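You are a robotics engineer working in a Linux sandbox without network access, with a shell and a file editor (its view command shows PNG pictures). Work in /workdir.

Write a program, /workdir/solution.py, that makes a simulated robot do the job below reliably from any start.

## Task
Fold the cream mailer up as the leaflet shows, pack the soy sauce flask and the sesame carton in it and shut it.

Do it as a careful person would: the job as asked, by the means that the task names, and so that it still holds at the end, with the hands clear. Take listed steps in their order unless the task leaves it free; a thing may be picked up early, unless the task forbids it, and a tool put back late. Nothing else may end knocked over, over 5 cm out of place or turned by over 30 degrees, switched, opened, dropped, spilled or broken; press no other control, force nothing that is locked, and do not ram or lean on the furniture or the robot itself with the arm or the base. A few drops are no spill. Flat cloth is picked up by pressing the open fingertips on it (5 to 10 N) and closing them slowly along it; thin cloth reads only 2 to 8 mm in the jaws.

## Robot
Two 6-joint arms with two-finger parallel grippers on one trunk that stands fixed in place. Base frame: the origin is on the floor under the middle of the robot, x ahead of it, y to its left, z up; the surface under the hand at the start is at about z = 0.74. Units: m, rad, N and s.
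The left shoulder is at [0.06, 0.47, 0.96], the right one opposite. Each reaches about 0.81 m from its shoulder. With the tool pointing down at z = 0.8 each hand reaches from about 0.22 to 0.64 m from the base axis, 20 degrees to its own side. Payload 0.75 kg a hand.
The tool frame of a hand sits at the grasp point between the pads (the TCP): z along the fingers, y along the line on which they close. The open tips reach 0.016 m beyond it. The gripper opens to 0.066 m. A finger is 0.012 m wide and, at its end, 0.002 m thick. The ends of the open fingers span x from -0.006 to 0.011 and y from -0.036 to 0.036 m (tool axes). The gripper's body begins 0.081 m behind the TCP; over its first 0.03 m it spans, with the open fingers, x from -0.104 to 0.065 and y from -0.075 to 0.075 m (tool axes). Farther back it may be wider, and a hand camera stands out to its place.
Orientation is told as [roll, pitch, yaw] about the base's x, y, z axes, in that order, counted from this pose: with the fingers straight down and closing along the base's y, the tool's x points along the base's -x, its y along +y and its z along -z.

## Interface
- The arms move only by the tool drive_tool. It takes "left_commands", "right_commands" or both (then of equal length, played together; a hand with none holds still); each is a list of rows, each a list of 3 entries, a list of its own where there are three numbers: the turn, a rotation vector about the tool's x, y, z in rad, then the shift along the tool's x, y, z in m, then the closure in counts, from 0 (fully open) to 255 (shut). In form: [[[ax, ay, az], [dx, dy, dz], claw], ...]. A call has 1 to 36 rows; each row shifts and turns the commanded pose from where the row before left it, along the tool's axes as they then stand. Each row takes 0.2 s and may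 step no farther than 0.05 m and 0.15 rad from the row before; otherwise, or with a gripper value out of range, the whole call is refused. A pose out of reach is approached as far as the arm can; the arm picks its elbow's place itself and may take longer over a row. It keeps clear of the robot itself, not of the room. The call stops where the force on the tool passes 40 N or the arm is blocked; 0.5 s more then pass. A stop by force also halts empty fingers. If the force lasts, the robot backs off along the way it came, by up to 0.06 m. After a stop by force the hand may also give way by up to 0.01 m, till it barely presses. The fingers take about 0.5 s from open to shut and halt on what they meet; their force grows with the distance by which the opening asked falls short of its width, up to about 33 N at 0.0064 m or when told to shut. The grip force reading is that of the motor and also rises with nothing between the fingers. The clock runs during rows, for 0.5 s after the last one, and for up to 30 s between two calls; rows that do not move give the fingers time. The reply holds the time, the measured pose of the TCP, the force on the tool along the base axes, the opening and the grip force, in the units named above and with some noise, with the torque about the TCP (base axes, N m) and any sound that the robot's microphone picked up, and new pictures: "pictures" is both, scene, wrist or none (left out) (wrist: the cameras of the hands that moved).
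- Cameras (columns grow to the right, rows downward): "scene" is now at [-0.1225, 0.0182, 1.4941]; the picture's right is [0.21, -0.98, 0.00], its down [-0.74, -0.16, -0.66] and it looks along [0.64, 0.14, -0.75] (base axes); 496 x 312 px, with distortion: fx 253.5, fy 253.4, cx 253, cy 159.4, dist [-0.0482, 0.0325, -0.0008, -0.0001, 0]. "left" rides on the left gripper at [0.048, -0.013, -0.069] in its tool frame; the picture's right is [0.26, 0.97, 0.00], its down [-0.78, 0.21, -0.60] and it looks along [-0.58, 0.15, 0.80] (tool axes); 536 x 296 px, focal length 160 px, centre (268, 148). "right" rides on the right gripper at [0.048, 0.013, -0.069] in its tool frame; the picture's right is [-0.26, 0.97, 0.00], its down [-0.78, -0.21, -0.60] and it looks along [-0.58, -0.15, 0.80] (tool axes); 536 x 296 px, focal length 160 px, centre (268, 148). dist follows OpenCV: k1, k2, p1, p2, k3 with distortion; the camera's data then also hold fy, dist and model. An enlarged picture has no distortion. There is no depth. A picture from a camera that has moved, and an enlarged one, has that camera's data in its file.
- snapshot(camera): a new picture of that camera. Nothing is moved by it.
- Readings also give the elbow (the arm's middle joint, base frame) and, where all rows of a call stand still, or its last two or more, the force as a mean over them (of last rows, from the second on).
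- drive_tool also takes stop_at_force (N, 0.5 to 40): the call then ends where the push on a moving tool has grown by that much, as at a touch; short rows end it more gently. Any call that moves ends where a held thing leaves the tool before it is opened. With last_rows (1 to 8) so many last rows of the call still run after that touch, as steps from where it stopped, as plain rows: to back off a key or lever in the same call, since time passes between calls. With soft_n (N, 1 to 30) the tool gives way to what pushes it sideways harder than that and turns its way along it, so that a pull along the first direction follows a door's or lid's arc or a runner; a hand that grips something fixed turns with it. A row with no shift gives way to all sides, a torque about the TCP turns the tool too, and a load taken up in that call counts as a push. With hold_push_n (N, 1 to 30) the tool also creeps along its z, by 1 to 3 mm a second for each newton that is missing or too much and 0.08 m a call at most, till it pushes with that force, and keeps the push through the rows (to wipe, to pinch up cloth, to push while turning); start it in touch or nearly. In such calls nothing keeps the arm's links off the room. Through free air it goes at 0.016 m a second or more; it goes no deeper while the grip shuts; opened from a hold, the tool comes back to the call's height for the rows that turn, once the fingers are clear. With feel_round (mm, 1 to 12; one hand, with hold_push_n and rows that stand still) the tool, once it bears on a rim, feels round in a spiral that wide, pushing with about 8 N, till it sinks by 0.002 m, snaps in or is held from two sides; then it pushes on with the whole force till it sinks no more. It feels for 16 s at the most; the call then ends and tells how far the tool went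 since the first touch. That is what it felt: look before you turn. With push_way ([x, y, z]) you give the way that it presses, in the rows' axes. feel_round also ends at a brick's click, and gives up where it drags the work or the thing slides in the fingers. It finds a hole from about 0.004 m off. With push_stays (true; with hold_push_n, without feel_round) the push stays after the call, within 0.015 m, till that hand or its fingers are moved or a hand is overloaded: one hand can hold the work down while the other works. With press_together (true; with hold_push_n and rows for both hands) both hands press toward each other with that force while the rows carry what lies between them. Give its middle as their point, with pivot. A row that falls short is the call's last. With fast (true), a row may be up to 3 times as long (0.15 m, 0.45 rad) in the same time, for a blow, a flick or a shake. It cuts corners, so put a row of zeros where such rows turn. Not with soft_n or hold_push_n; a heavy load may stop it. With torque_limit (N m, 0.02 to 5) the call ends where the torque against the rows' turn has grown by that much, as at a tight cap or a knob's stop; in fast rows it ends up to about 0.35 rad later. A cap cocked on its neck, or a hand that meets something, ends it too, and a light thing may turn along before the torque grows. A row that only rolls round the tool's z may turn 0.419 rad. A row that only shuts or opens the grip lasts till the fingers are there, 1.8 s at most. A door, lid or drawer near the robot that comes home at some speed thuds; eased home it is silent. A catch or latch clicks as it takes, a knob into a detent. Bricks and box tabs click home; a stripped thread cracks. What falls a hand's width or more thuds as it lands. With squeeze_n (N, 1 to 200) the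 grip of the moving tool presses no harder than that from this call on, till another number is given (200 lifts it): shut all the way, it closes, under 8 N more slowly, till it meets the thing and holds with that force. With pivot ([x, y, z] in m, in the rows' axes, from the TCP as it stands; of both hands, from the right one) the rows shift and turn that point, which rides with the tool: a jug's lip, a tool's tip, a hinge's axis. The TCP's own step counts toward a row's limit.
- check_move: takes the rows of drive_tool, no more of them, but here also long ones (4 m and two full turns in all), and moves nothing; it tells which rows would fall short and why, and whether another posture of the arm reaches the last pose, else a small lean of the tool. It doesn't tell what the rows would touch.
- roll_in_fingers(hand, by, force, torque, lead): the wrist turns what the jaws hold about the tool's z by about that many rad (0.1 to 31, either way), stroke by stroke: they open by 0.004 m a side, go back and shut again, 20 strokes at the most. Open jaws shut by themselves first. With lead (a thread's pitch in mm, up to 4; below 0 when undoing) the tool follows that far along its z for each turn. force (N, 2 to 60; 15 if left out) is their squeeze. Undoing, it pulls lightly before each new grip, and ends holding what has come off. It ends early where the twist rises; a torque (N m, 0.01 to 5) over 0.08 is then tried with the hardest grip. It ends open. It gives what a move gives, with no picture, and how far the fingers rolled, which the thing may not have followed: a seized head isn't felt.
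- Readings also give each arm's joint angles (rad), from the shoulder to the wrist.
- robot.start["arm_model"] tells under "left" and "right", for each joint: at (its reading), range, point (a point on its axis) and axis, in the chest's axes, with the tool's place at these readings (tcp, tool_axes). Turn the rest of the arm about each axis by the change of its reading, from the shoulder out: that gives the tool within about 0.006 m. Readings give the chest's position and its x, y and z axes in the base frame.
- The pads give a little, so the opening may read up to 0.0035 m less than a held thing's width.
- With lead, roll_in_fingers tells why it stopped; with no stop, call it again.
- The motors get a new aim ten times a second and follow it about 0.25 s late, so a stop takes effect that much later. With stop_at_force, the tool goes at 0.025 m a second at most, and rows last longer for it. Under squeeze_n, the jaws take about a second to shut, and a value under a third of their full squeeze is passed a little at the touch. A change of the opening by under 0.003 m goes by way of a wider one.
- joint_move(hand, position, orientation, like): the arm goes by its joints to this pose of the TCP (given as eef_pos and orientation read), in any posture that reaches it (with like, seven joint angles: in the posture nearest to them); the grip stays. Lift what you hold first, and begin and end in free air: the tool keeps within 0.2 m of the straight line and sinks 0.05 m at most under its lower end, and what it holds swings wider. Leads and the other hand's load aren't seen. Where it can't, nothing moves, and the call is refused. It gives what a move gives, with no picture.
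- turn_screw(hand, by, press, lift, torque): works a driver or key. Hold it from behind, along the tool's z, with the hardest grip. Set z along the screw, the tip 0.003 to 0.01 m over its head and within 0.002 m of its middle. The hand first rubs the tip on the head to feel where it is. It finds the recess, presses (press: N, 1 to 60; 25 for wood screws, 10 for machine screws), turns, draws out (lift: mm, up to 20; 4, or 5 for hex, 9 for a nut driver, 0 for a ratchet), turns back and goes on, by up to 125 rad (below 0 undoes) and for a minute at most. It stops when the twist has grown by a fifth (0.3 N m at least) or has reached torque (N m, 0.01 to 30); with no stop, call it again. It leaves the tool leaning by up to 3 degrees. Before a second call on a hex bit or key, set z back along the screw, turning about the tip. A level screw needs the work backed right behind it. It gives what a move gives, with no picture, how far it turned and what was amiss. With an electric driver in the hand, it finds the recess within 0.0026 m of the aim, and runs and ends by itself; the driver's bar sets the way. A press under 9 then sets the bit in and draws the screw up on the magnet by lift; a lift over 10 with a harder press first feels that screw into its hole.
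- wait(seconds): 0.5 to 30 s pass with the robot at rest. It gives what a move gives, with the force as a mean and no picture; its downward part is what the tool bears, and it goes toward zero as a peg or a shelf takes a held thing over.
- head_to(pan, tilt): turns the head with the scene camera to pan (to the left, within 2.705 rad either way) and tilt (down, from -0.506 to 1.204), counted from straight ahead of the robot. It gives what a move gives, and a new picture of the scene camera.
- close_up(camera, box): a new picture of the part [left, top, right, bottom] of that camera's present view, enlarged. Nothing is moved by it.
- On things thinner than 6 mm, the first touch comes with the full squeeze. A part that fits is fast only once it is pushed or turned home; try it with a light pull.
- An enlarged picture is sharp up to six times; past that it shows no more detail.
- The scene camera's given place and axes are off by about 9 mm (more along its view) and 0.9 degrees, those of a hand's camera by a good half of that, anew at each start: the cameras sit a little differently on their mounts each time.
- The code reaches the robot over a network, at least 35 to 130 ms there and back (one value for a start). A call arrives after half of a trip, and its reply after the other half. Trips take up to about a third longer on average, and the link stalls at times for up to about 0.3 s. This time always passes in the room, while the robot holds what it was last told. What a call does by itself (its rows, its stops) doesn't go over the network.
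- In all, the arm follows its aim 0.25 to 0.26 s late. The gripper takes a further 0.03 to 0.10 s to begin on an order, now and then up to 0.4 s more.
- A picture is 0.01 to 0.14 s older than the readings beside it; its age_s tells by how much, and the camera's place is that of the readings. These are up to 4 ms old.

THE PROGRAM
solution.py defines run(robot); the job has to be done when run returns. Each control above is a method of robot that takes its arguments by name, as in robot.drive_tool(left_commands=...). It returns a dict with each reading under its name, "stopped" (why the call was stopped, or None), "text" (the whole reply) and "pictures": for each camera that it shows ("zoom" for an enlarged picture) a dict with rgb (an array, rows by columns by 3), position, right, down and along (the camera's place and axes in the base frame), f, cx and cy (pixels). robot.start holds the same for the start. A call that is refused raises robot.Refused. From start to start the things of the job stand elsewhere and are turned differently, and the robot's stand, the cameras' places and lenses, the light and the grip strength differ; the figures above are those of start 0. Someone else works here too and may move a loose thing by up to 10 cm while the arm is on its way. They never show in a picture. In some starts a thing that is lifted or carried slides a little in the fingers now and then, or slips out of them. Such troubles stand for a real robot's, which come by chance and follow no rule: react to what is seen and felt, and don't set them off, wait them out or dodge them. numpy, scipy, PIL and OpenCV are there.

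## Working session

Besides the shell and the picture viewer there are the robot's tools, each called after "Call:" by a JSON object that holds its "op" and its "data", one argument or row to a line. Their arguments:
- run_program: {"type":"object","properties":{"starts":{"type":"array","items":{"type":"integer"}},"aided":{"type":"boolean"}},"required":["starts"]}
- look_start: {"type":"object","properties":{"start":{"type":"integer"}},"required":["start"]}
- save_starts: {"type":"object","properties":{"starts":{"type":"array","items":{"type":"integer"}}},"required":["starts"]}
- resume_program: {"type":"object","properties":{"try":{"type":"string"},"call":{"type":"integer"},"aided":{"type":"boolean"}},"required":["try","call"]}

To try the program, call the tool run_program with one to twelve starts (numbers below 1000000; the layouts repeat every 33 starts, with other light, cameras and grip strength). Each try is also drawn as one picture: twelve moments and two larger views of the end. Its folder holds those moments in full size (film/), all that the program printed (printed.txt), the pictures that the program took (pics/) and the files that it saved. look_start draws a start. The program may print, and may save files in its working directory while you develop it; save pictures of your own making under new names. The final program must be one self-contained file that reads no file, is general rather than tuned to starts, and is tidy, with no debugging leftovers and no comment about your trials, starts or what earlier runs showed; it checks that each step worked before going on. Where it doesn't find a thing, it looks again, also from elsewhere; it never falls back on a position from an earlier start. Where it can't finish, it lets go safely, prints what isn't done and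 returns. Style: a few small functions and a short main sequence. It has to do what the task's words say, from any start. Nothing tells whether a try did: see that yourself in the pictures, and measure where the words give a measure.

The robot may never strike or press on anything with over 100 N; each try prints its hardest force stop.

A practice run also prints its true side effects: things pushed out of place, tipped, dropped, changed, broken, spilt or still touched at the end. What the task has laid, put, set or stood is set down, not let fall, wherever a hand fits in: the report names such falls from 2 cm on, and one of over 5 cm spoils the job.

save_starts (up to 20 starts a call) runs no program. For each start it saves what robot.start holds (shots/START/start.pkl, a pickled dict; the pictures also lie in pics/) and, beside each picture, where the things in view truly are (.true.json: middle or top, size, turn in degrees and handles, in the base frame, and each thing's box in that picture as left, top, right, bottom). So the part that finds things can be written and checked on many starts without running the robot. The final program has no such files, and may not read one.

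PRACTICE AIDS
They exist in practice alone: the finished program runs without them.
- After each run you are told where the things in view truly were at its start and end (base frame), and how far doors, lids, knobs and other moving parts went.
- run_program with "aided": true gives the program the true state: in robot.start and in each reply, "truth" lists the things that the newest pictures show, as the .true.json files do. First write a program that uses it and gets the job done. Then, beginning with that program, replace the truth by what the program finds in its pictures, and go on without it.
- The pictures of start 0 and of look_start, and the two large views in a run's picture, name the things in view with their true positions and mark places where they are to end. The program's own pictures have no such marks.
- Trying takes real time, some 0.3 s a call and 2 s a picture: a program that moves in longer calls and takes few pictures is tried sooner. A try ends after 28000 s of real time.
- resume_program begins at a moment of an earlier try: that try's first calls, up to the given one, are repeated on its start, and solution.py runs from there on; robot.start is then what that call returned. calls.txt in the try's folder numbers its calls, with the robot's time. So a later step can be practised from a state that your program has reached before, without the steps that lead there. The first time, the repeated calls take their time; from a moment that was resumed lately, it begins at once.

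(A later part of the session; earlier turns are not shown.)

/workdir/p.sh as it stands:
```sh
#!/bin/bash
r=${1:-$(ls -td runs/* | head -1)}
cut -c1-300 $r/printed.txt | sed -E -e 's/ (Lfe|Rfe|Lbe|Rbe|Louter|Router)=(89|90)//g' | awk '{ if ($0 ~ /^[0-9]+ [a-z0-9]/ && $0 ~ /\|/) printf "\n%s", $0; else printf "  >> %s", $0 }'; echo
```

View /tmp/a.png

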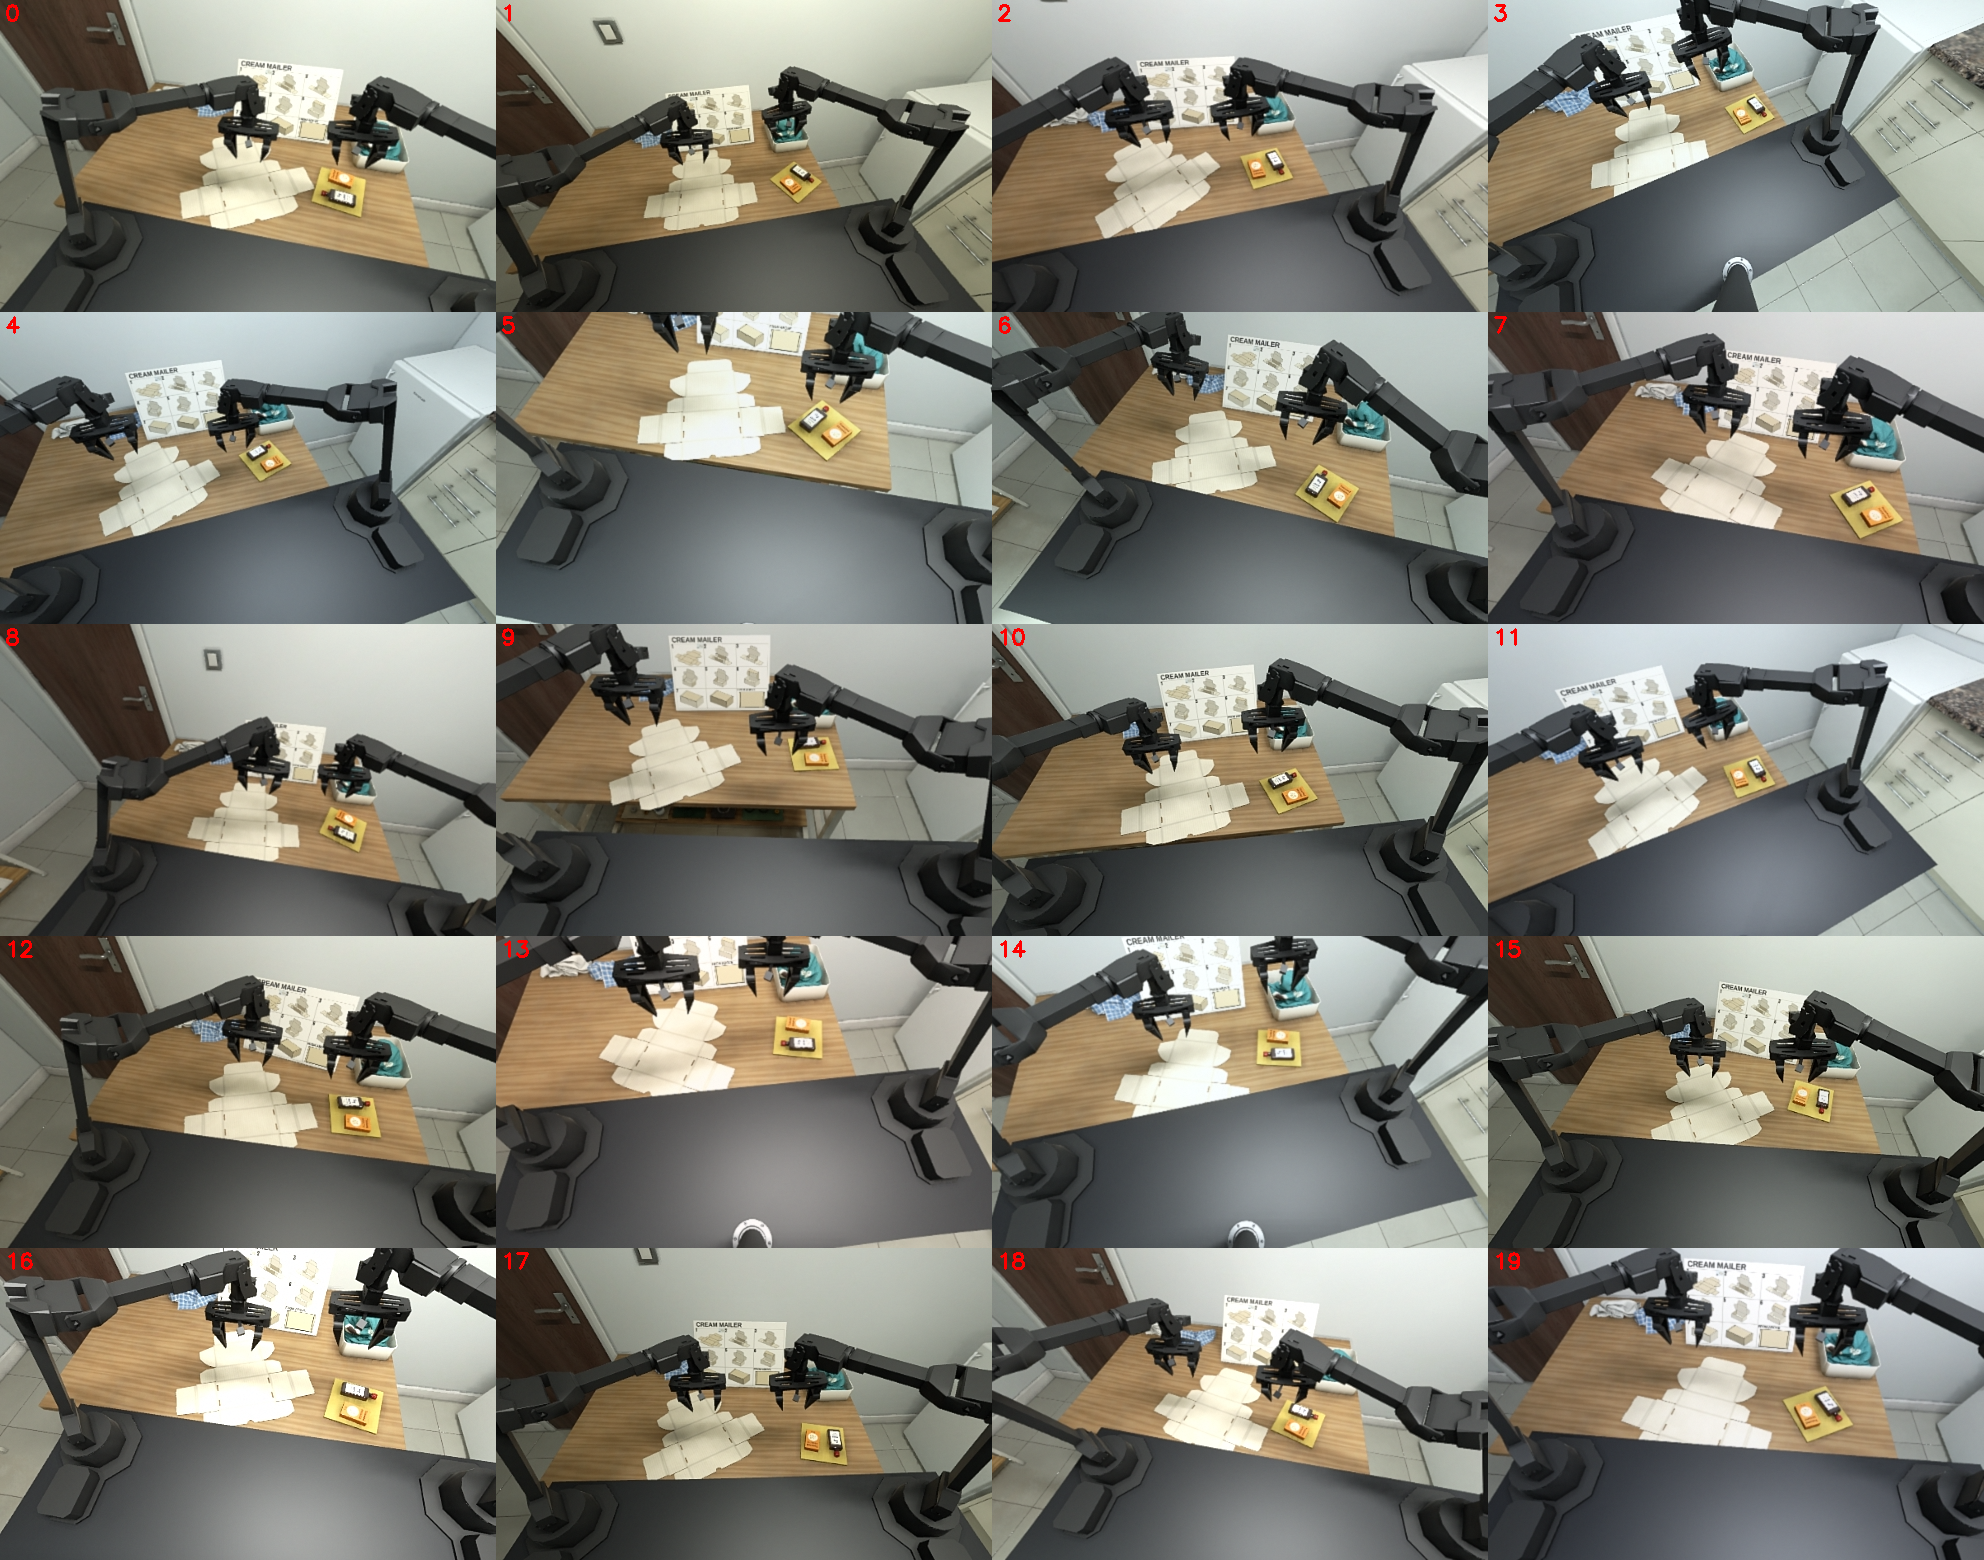

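```bash
cd /workdir; ./p.sh runs/043_start1 | cut -c1-260; echo; ./p.sh runs/044_start1 | cut -c1-260;  echo; ./p.sh runs/053_start1 | cut -c1-260
```

```text
0 start |  @362,128,741 -1/0 | L [-71 326 260] R [ -76 -572  262]
1 raised |  @362,125,742 0/0 Lbe=27 | L [ 88 135  86] R [ -79 -573  260]
2 around |  @362,125,742 0/0 Lbe=27 | L [ 95 117  27] R [ -83 -570  260]  >> 0.0498
3 pinched |  @363,120,742 -1/0 Lbe=44 | L [ 98 115  28] R [ -83 -570  260]  >> 0.002
4 carried |  @324,141,742 13/0 Lbe=27 | L [ 95 164  65] R [-189 -560  260]
5 around |  @324,141,742 13/0 Lbe=27 | L [ 95 117  28] R [-178 -559  260]  >> 0.0498
6 pinched |  @324,136,742 13/0 Lbe=45 | L [ 96 116  29] R [-179 -559  260]  >> 0.0019
7 peak |  @425,181,744 -18/2 Lbe=-19 back=145 Rbe=-17 | L [ 33 128  38] R [  25 -645  260]
8 held |  @424,181,747 -18/3 Lbe=-22 back=146 Rbe=-23 | L [ 33 128  38] R [  25 -645  260]
9 released |  @426,184,741 -20/0 back=86 Rbe=-10 | L [ 54 174  78] R [  25 -645  261]
10 raised |  @428,184,742 -18/0 Lfe=27 back=84 | L [-94 133  87] R [  71 -642  261]
11 around |  @428,184,742 -18/0 Lfe=27 back=84 Rbe=-10 | L [-96 117  27] R [  49 -644  261]  >> 0.0499
12 pinched |  @428,182,742 -18/0 Lfe=46 back=82 Rbe=-10 | L [-96 117  27] R [  49 -644  261]  >> 0.0021
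13 peak |  @391,179,742 -14/0 Lfe=-20 front=145 back=81 Rfe=-18 Rbe=-10 | L [-26 126  34] R [  40 -635  261]
14 held |  @392,178,744 -14/1 Lfe=-22 front=146 back=81 Rfe=-23 Rbe=-10 | L [-26 126  34] R [  40 -635  261]
15 released |  @389,180,741 -8/0 front=87 back=79 Rfe=-10 | L [-59 172  79] R [  40 -635  261]
16 held |  @389,181,742 -8/0 Rfe=-10 Rbe=-10 front=87 | L [-53 178  80] R [  -2 -189    3]  >> STATE walls.pkl t 171.8
17 back ear |  @389,181,742 -8/0 Lbe=150 back=73 Rfe=-10 Rbe=-10 front=87 | L [44 63 32] R [  -2 -190    3]
18 ear done |  @389,181,742 -8/0 Rfe=-10 Rbe=-10 | L [ 32 163 106] R [  -2 -190    3]
19 front ear |  @389,181,741 -8/0 Lfe=158 front=73 Rfe=-10 Rbe=-10 back=72 | L [-44  65  30] R [  -2 -190    3]
20 ear done |  @389,181,741 -8/0 Rfe=-10 Rbe=-10 Lfe=95 front=73 | L [-28 164 106] R [  -2 -190    3]  >> STATE ears.pkl t 203.5
21 lid |  @388,182,742 -8/0 Lfe=95 Rbe=-10 back=75 | L [-26 164 107] R [ 92 -62 128]  >> 0.002
22 held |  @389,182,742 -9/0 Lfe=95 Rbe=-10 back=79 | L [-26 164 107] R [ 82 -64 131]
23 tilted |  @382,177,762 -8/9 Rbe=-13 back=83 Router=6 Rfe=-8 | L [-18 258  64] R [ 73 -87 140]
24 pinched |  @380,178,761 -8/9 Linner=10 Ltop=9 Rbe=-10 back=81 Lfe=95 Router=6 | L [-20 197  69] R [ 73 -87 139]  >> 0.0018
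25 stage 1 |  @382,177,742 -8/1 Linner=9 Ltop=10 Lfe=95 Louter=82 Rbe=-10 back=79 front=75 | L [-16  94 113] R [ 79 -65 132]
26 back nudged |  @381,179,741 -9/0 Linner=9 Ltop=10 Lfe=95 Louter=83 tuck flap=-6 Rbe=-10 back=87 front=75 | L [-15  94 113] R [ 53 -66 133]
27 let go |  @374,180,741 -10/0 Rbe=-10 Louter=45 Lfe=95 | L [-29 192 131] R [  58 -165  151]
28 held |  @374,180,742 -10/0 Rbe=-10 Rfe=-7 Louter=44 Lfe=95 back=86 | L [-16 197 134] R [  -2 -190    4]
29 nudged |  @375,180,741 -10/0 front=92 Lfe=95 Rfe=-7 Rbe=-10 Louter=44 back=86 | L [-68  50  48] R [  -2 -190    3]
30 released |  @375,180,742 -10/0 Rfe=-7 Rbe=-10 front=87 Lfe=95 Louter=44 | L [-88  50 132] R [  -2 -191    3]  >> STATE stage1.pkl t 242.4
31 50 |  @375,180,742 -10/0 Ltop=35 Lfe=95 Linner=14 Lbe=92 Rfe=-7 Rbe=-10 front=87 back=86 | L [-26  88  69] R [  -1 -190    3]
32 95 |  @375,179,741 -10/0 Ltop=76 Lfe=95 Linner=12 Lbe=92 Rfe=-7 Rbe=-10 front=87 back=86 | L [-25  81  57] R [  -1 -190    3]
33 110 |  @375,179,741 -10/0 Lfe=95 Ltop=90 Linner=9 Lbe=91 front=87 Rfe=-7 Rbe=-10 back=86 | L [-27  82  51] R [  -1 -190    3]  >> 0.0528 0.049507806677440216 [ 1.8  0.4 -2.1]
34 125 |  @375,179,741 -10/0 Lfe=94 Ltop=98 Linner=16 front=87 Rfe=-7 Rbe=-10 back=86 | L [-23  84  48] R [  -1 -191    3]  >> 0.042 0.04188343542598704 [ 0.2  0.6 -0.9]  >> STOP stopped in row 2 (left hand): the held thing left the tool; the commanded pose is
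35 140 |  @377,179,742 -11/0 Lfe=92 Ltop=98 Linner=35 front=87 Rfe=-7 Rbe=-10 back=86 | L [-20  87  46] R [  -1 -191    4]  >> 0.0329 0.03366048789515452 [-0.9  1.4 -1.3]  >> STOP stopped in row 2 (left hand): the held thing left the tool; the commanded pose i
36 155 |  @377,177,741 -11/0 Lfe=91 Ltop=98 Linner=48 Rbe=-10 Rfe=-7 front=87 back=86 | L [-19  89  44] R [   0 -191    4]  >> 0.025 0.024979660997026962 [-0.5  0.6 -0.2]
37 170 |  @378,174,741 -10/0 Ltop=98 Linner=64 Rfe=-7 Rbe=-10 front=87 back=86 | L [-20  88  43] R [   0 -191    4]  >> 0.0177 0.015989486086611306 [-7.1  1.4 12.4]
38 180 |  @378,174,741 -10/0 Ltop=98 Linner=64 Rfe=-7 Rbe=-10 front=87 back=86 | L [-19  87  42] R [   0 -190    4]  >> 0.0174  >> STATE state.pkl t 260.1
39 open |  @378,177,741 -10/0 Ltop=91 Linner=51 Louter=88 front=87 Rfe=-7 Rbe=-10 back=86 | L [-20  87  42] R [   0 -190    4]


0 start |  @374,175,742 -10/0 Rfe=-7 Rbe=-11 front=87 Louter=41 | L [-90  50 132] R [  -2 -190    3]
1 50 |  @374,175,744 -10/1 Ltop=37 Lfe=91 Linner=13 Rfe=-7 Rbe=-11 front=87 back=85 | L [-26  87  70] R [  -2 -186    3]
2 145 |  @375,175,742 -10/0 Lfe=91 Ltop=99 Linner=42 Rfe=-7 Rbe=-10 front=87 back=86 | L [-22  87  44] R [  -2 -186    3]
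3 deep |  @376,175,742 -10/0 Linner=49 Ltop=99 front=87 Rfe=-7 Rbe=-10 back=86 | L [-14  80  21] R [  -2 -186    3]  >> STOP stopped in row 2 (left hand): the held thing left the tool; the commanded pose is now the measured one
4 0.03 |  @377,175,741 -11/0 Linner=60 Ltop=99 front=87 Rfe=-7 Rbe=-10 back=86 | L [-13  86  21] R [  -1 -187    4]  >> 0.0281 [ 3.8 -2.  -2.7]
5 0.022 |  @378,173,743 -11/1 Linner=73 Ltop=91 Rfe=-7 Rbe=-10 front=87 back=86 | L [-11  87  25] R [  -1 -187    4]  >> 0.0233 [ 4.8 -2.9 -4.6]
6 0.016 |  @378,172,742 -11/1 Linner=92 Ltop=78 Rfe=-7 Rbe=-10 front=87 back=86 | L [-11  89  26] R [  -1 -186    4]  >> 0.0174 [ 3.6 -4.2 -4.5]  >> STOP stopped in row 2 (left hand): the held thing left the tool; the commanded pose is now the measured one
7 0.011 |  @377,171,741 -11/0 Linner=99 Ltop=80 Rfe=-7 Rbe=-10 front=87 back=86 | L [-13  92  25] R [  -1 -186    4]  >> 0.0107 [ 4.4 -3.4 -4. ]
8 shut |  @377,171,742 -11/0 Linner=100 Ltop=81 Rfe=-7 Rbe=-10 front=87 back=86 | L [-13  92  26] R [  -1 -186    4] heard: click, click  >> 0.0083 [ 1.5 -1.8  0.5]  >> STATE state.pkl t 260.5
9 open |  @377,171,741 -11/0 Linner=98 Ltop=81 Rfe=-7 Rbe=-10 front=87 back=86 | L [-13  93  26] R [  -1 -186    4]
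10 shut |  @377,172,742 -11/0 Linner=99 Ltop=82 Rfe=-7 Rbe=-10 front=87 back=86 | L [-13  93  26] R [  -1 -186    5]  >> 0.008
11 open |  @377,172,741 -11/0 Ltop=82 Linner=98 Rfe=-7 Rbe=-10 front=87 | L [-11  93 107] R [  -1 -186    5]


0 start |  @376,176,742 -11/0 Linner=100 Ltop=81 front=87 back=86 Rfe=-7 | L [-18  97  27] R [  15 -284  201]
1 aloft |  @342,127,849 12/0 Linner=100 Ltop=81 front=87 back=86 Rfe=-7 | L [-21  96  27] R [ -51 -228   96]
2 back ear |  @345,128,850 13/0 Rbe=144 Linner=100 Ltop=81 back=86 front=87 Rfe=-7 | L [-19  96  27] R [ 36 -64  22]
3 ear done |  @344,127,849 12/0 Linner=100 Ltop=81 front=87 Rbe=85 Rfe=-7 | L [-21  96  27] R [  22 -163   94]
4 front ear |  @341,125,849 11/1 Rfe=147 Linner=100 Ltop=81 Rbe=85 front=87 back=86 | L [-21  95  27] R [-37 -66  23]
5 ear done |  @341,124,849 11/1 Linner=100 Ltop=81 front=87 Rfe=87 Rbe=85 | L [-21  96  27] R [ -23 -162   94]
6 under |  @341,124,849 11/1 Linner=100 Ltop=81 front=87 back=86 Rfe=87 | L [-20  96  27] R [ -30 -219  -41]
7 down |  @340,128,743 12/1 Linner=99 Rinner=9 Ltop=81 Rtop=10 Router=35 front=87 Rfe=87 back=86 | L [-21  96  26] R [ -24 -187   74]  >> [[ 1.     -0.0018  0.     -0.0003]  >>  [ 0.0018  1.      0.     -0.0006]  >>  [ 0.      0.      1.      0.    ]  >>  [ 0.
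8 145 |  @339,125,741 11/0 Linner=99 Rtop=98 Rinner=38 Ltop=81 front=87 | L [-20  94  25] R [-24 -86  41]  >> STOP stopped in row 3 (right hand): the held thing left the tool; the commanded pose is now the measured one
9 closed |  @341,124,742 11/0 Rinner=109 Linner=99 Rtop=71 Ltop=82 front=87 | L [-19  92  25] R [-14 -98  30]  >> 0.0088 [-2.8 -8.  -0.6]
10 dragged |  @341,123,741 11/0 Linner=99 Rinner=96 Ltop=82 Rtop=85 front=87 | L [-19  92  25] R [-19 -99   3] heard: click, click  >> 0.0099 [1.1 3.7 5. ]
11 eased |  @341,123,741 11/0 Linner=98 Rinner=96 Ltop=82 Rtop=85 front=87 | L [-18  91  25] R [ -19 -100    4]  >> 0.0118 [ 1.2  2.6 -1.8]  >> STATE box.pkl t 316.3
12 open |  @341,125,741 11/0 Ltop=82 Rtop=85 Linner=97 Rinner=95 | L [ 10 285 156] R [ -82 -286  144]  >> STATE open.pkl t 320.2
13 around |  @341,125,741 11/0 Ltop=82 Linner=97 front=87 | L [ 687 -324  148] R [0 6 8]
14 lifted |  @341,125,741 11/0 Ltop=82 Linner=97 front=87 | L [ 687 -324  148] R [  0   5 107]  >> 0.0496
15 in |  @343,124,741 12/0 front=87 back=86 Rinner=95 Linner=97 Rtop=85 Ltop=82 | L [  2 290 156] R [ 0  4 21]  >> 0.0496
16 let go |  @342,124,741 12/0 front=86 back=85 Rinner=95 Linner=97 Rtop=85 Ltop=82 | L [  2 290 156] R [ 2  5 24]
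17 packed |  @343,124,741 12/0 Rtop=85 Rinner=95 front=86 back=85 Ltop=82 | L [  2 290 156] R [ -16 -146  102]
18 around |  @343,124,741 12/0 Ltop=82 Linner=97 Rtop=85 Rinner=95 | L [ 635 -247  148] R [0 7 8]
19 lifted |  @343,124,741 12/0 Ltop=82 Linner=97 Rtop=85 | L [ 635 -247  148] R [ -1   5 108]  >> 0.0504
20 in |  @343,124,741 12/0 back=85 front=86 Rinner=95 Rtop=85 Linner=97 Ltop=82 | L [  6 291 156] R [ 2  5 42]  >> 0.0504
21 let go |  @343,124,741 12/0 back=85 front=86 Rinner=95 Rtop=85 Linner=97 Ltop=82 | L [  6 291 156] R [ 3  6 42]
22 packed |  @343,124,741 12/0 Rtop=85 Rinner=95 front=86 back=85 Ltop=82 | L [  6 291 156] R [ -16 -147  103]  >> STATE packed.pkl t 354.1
23 lid |  @342,123,742 13/1 Rtop=85 Ltop=82 Rinner=95 Linner=97 | L [ 68  63 130] R [ -17 -146  104]  >> 0.0017
24 held |  @342,123,742 13/1 Rtop=85 Ltop=82 Rinner=95 Linner=97 | L [ 68  63 130] R [ -17 -146  104]
25 wing 30 |  @342,123,743 13/1 Rwing=26 Ltop=82 Rtop=85 Linner=97 back=85 | L [ 71  62 130] R [  64 -130  138]  >> 1.4
26 wing 60 |  @341,123,743 12/1 Rwing=68 Ltop=82 Rtop=85 Linner=97 back=85 | L [ 71  62 130] R [  51 -109  139]  >> 0.7
27 wing 90 |  @341,123,743 12/2 Rwing=93 Ltop=82 Rtop=85 Linner=97 Rinner=95 | L [ 71  62 130] R [ 49 -89 140]  >> 0.8
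28 wing 120 |  @341,124,743 12/2 Rwing=120 Ltop=82 Rtop=85 Linner=97 Rinner=95 back=85 | L [ 71  62 130] R [ 50 -69 140]  >> 0.4
29 wing 150 |  @339,124,743 11/2 Rwing=151 Ltop=82 Rtop=85 Linner=97 back=85 Rinner=95 | L [ 71  62 130] R [ 56 -54 138]  >> 0.8
30 squeezed |  @342,123,744 12/2 Rwing=172 Ltop=82 Rtop=85 Linner=97 back=85 Rinner=95 | L [ 72  62 130] R [ 67 -52 138]  >> 0.007
31 held |  @342,124,745 12/3 Rwing=172 lid=5 Rtop=85 Rinner=95 back=85 Ltop=82 | L [ 67 173 151] R [ 68 -52 137]
32 flap pinched |  @342,125,744 13/3 Rwing=172 lid=6 Rtop=85 Rinner=95 back=85 Ltop=82 front=86 | L [ 71  61 214] R [ 67 -50 137]  >> 0.0021
33 flap creased |  @344,126,748 13/7 Rwing=172 Lwing=-15 lid=15 tuck flap=115 Rtop=85 Ltop=82 Rinner=95 Linner=97 back=85 | L [ 39  62 167] R [ 67 -50 135]  >> 0.0034
34 flap |  @344,127,743 12/1 Rwing=172 lid=6 tuck flap=60 Rtop=85 Rinner=95 back=85 Ltop=82 | L [ 33 160 197] R [ 65 -49 137]
35 wing 30 |  @344,127,742 12/1 Rwing=172 Lwing=32 tuck flap=60 Rtop=85 Ltop=82 Rinner=95 back=85 Linner=97 | L [ 60 127 137] R [ 63 -52 137]  >> -1.3
36 wing 60 |  @344,127,742 13/0 Rwing=172 Lwing=66 tuck flap=60 Ltop=82 Rtop=85 Linner=97 Rinner=95 back=85 | L [ 50 111 138] R [ 63 -52 137]  >> -0.9
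37 wing 90 |  @344,127,742 13/0 Rwing=172 Lwing=96 tuck flap=60 Ltop=82 Rtop=85 Linner=97 Rinner=95 back=85 | L [ 47  88 139] R [ 63 -52 137]  >> -0.2
38 wing 120 |  @344,127,742 12/0 Lwing=123 Rwing=172 tuck flap=60 Ltop=82 Rtop=85 Linner=97 Rinner=95 back=85 | L [ 48  68 136] R [ 63 -52 137]  >> -0.2
39 wing 150 |  @343,127,742 13/0 Lwing=154 Rwing=172 tuck flap=60 Ltop=82 Rtop=85 Linner=97 back=85 Rinner=95 | L [ 55  54 134] R [ 62 -51 137]  >> -0.7
40 squeezed |  @345,128,742 12/0 Lwing=172 Rwing=172 tuck flap=60 Ltop=82 Rtop=85 back=85 Linner=97 Rinner=95 | L [ 66  51 135] R [ 63 -52 137]  >> 0.0078
41 wings |  @344,128,741 13/0 Lwing=102 Rwing=104 Ltop=82 Rtop=85 Linner=97 Rinner=95 | L [ 49 176 157] R [  50 -178  157]  >> STATE wings.pkl t 420.4
42 astride |  @336,126,741 15/0 tuck flap=59 Lwing=102 Rwing=103 back=85 Rtop=85 Ltop=82 Linner=97 Rinner=95 | L [ 53  18 177] R [  47 -180  158]
43 leaning |  @330,125,741 17/0 tuck flap=82 lid=26 Lwing=101 Rwing=103 Ltop=83 back=91 Linner=96 front=86 Rtop=85 | L [-14  13 152] R [  46 -180  158]  >> -0.6
44 tuck 42 85 |  @326,124,741 18/0 tuck flap=107 lid=32 Lwing=101 Rwing=103 Ltop=83 front=86 back=91 Rtop=85 Linner=96 | L [-25   9 135] R [  46 -180  158]  >> 0.0513 0.051464276903778874  >> STOP stopped in row 5 (left hand): the held thing left the tool; the
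45 tuck 50 118 |  @348,130,741 12/0 tuck flap=101 lid=52 Lwing=101 front=86 Rwing=103 Ltop=83 Rtop=85 Linner=96 back=91 | L [-26  12 120] R [  46 -180  158]  >> 0.0355 0.037168115200488516
46 tuck 60 118 |  @351,130,741 11/0 tuck flap=96 lid=60 front=86 Lwing=101 Ltop=83 Rwing=103 Linner=96 Rtop=85 back=91 | L [-31  13 105] R [  46 -180  158]  >> 0.0403 0.0371681152004885
47 tuck 69 112 |  @355,132,741 11/0 tuck flap=84 lid=71 front=87 Lwing=101 Ltop=83 Rwing=103 Linner=96 Rtop=85 back=91 | L [-36  16  88] R [  45 -180  159]  >> 0.0405 0.04003037490689603
48 let go |  @354,131,741 11/0 tuck flap=63 lid=70 front=87 Lwing=101 Ltop=83 Rwing=103 Linner=96 Rtop=85 back=91 | L [-43  15  89] R [  45 -180  159]
49 pressed |  @353,131,741 11/0 front=86 lid=88 Lwing=101 Ltop=83 Linner=96 Rwing=103 Rtop=85 back=91 | L [-49  15  76] R [  45 -180  159]
50 shut |  @351,134,741 11/0 tuck flap=22 lid=55 Lwing=101 Rtop=85 Rwing=103 Ltop=83 front=86 Rinner=95 | L [-50  15 187] R [  46 -180  160]
51 shut |  @351,134,741 11/0 tuck flap=22 lid=55 Rtop=85 Lwing=101 Rwing=103 Ltop=83 front=86 Rinner=95 | L [-58   9 187] R [  45 -183  160]
```

```bash
cd /workdir; sed -n '/^def raise_side/,/^def swing/p' runs/044_start1/solution.py; sed -n '/^def run/,$p' runs/044_start1/solution.py
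```

```text
def raise_side(rig, arm, holder, M, goal):
    side, hold = arm.name, np.linalg.inv(M) @ holder.aim
    grip = tilted(M, side, 10) @ panel_grip(side, 0, 0, 20)
    ready = shifted(grip, -0.005 * UP)
    outside = shifted(ready, 0.06 * arm.side * M[:3, 1])
    rig.move({holder: [at(press=0)] + [tilted(M, side, angle) @ hold for angle in (3, 6, 10)],
              arm: [at(shifted(outside, 0.1 * UP), OPEN), at(), at(), outside]})
    show(rig, M, 'tilted')
    rig.move({arm: [ready, at(grip, SHUT), at(), at()]})
    show(rig, M, 'pinched'); print(arm.width)
    steps = np.linspace(0.1, 1, 10)
    boxes = [tilted(between(M, goal, t), side, 10 * max(0, 1 - 1.5 * t)) for t in steps]
    rig.move({holder: [box @ hold for box in boxes] + [at(press=7)],
              arm: [box @ panel_grip(side, 88 * t, 5 * t, 20 - 12 * t) for box, t in zip(boxes, steps)]})
    show(rig, goal, 'stage 1')


def leave_side(rig, arm, M):
    rig.move({arm: [M @ panel_grip(arm.name, outer, 3, 7) for outer in (78, 68, 58, 48)] + [at(opening=0.04)]})
    rig.move({arm: [backed(arm.aim, 0.05)]})
    return look(rig, M, 'let go')


def roll_grip(side, outer, fold, widest=OPEN, depth=0.035, slant=np.radians(14)):
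    """The jaws astride the side wall's top, with the outer wall raised and the inner one folded by these angles."""
    s = SIDES[side]
    panels = folded({side + ' outer': outer, side + ' top': fold / 2, side + ' inner': fold / 2})
    a = apply(panels[side + ' outer'], (-0.026, s * (0.1653 - depth), 0))
    b = apply(panels[side + ' inner'], (-0.026, s * (0.1722 + depth), 0))
    tilt = min(np.arctan2(b[2] - a[2], s * (a[1] - b[1])), np.radians(65))
    opening = min(np.linalg.norm(b - a), widest)
    hand = tool((0, s * opening / 2, 0), lean(np.degrees(slant), 0), -AHEAD)
    return frame(rx(-s * tilt), b) @ hand, opening

def roll(rig, arm, M):
    def grip(*angles):
        T, opening = roll_grip(arm.name, *angles)
        return at(M @ T, opening)
    out, under = arm.side * M[:3, 1], grip(28, 12, 0.035)[0]
    rig.move({arm: [at(shifted(under, 0.07 * out + 0.09 * UP), 0.035), shifted(under, 0.07 * out + 0.005 * UP), under,
                    grip(40, 15, 0.045), grip(52, 18, 0.055), grip(65, 22), grip(78, 27), grip(88, 35), grip(91, 50)]})
    show(rig, M, '50')
    rig.move({arm: [grip(91, fold) for fold in (62, 74, 86, 95)] + [grip(89, fold) for fold in range(105, 146, 10)]})
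    show(rig, M, '145')
    rig.move({arm: [wall_grip(M, arm.name, 0.042, 0.036, 8), wall_grip(M, arm.name, 0.04, 0.02, 0)]})
    show(rig, M, 'deep')
    for opening in (0.03, 0.022, 0.016, 0.011):
        rig.move({arm: [wall_grip(M, arm.name, opening, 0.02, 0), at()]}); show(rig, M, str(opening)); print(arm.width, arm.force)
    rig.move({arm: [at(opening=SHUT), at(), at()]}); show(rig, M, 'shut'); print(arm.width, arm.force)


def wall_grip(M, side, opening, height, tilt=0, slant=14):
    """The jaws astride a side wall, with the outer fingertip on it at this height."""
    s = SIDES[side]
    hand = tool((0, -s * opening / 2, 0), lean(slant, 0), -AHEAD)
    return at(M @ frame(rx(-s * np.radians(tilt)), (-0.016, s * 0.1, height)) @ hand, opening)


def swing(rig, M, end, goal):
def run(robot):
    rig, M, d = restore(robot, BLOB)
    rig.W = d['W']
    L, R = rig.left, rig.right
    for a in rig.arms: a.read(robot.start)
    M = look(rig, M, 'start')
    roll(rig, L, M)
    dump(rig, M, W=rig.W)
    rig.move({L: [at(opening=0.03), at(), at()]}); show(rig, M, 'open')
    rig.move({L: [at(opening=SHUT), at(), at(), at()]}); show(rig, M, 'shut'); print(L.width)
    rig.move({L: [at(opening=0.03), at(), shifted(L.aim, 0.08 * UP)]}); show(rig, M, 'open')
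```

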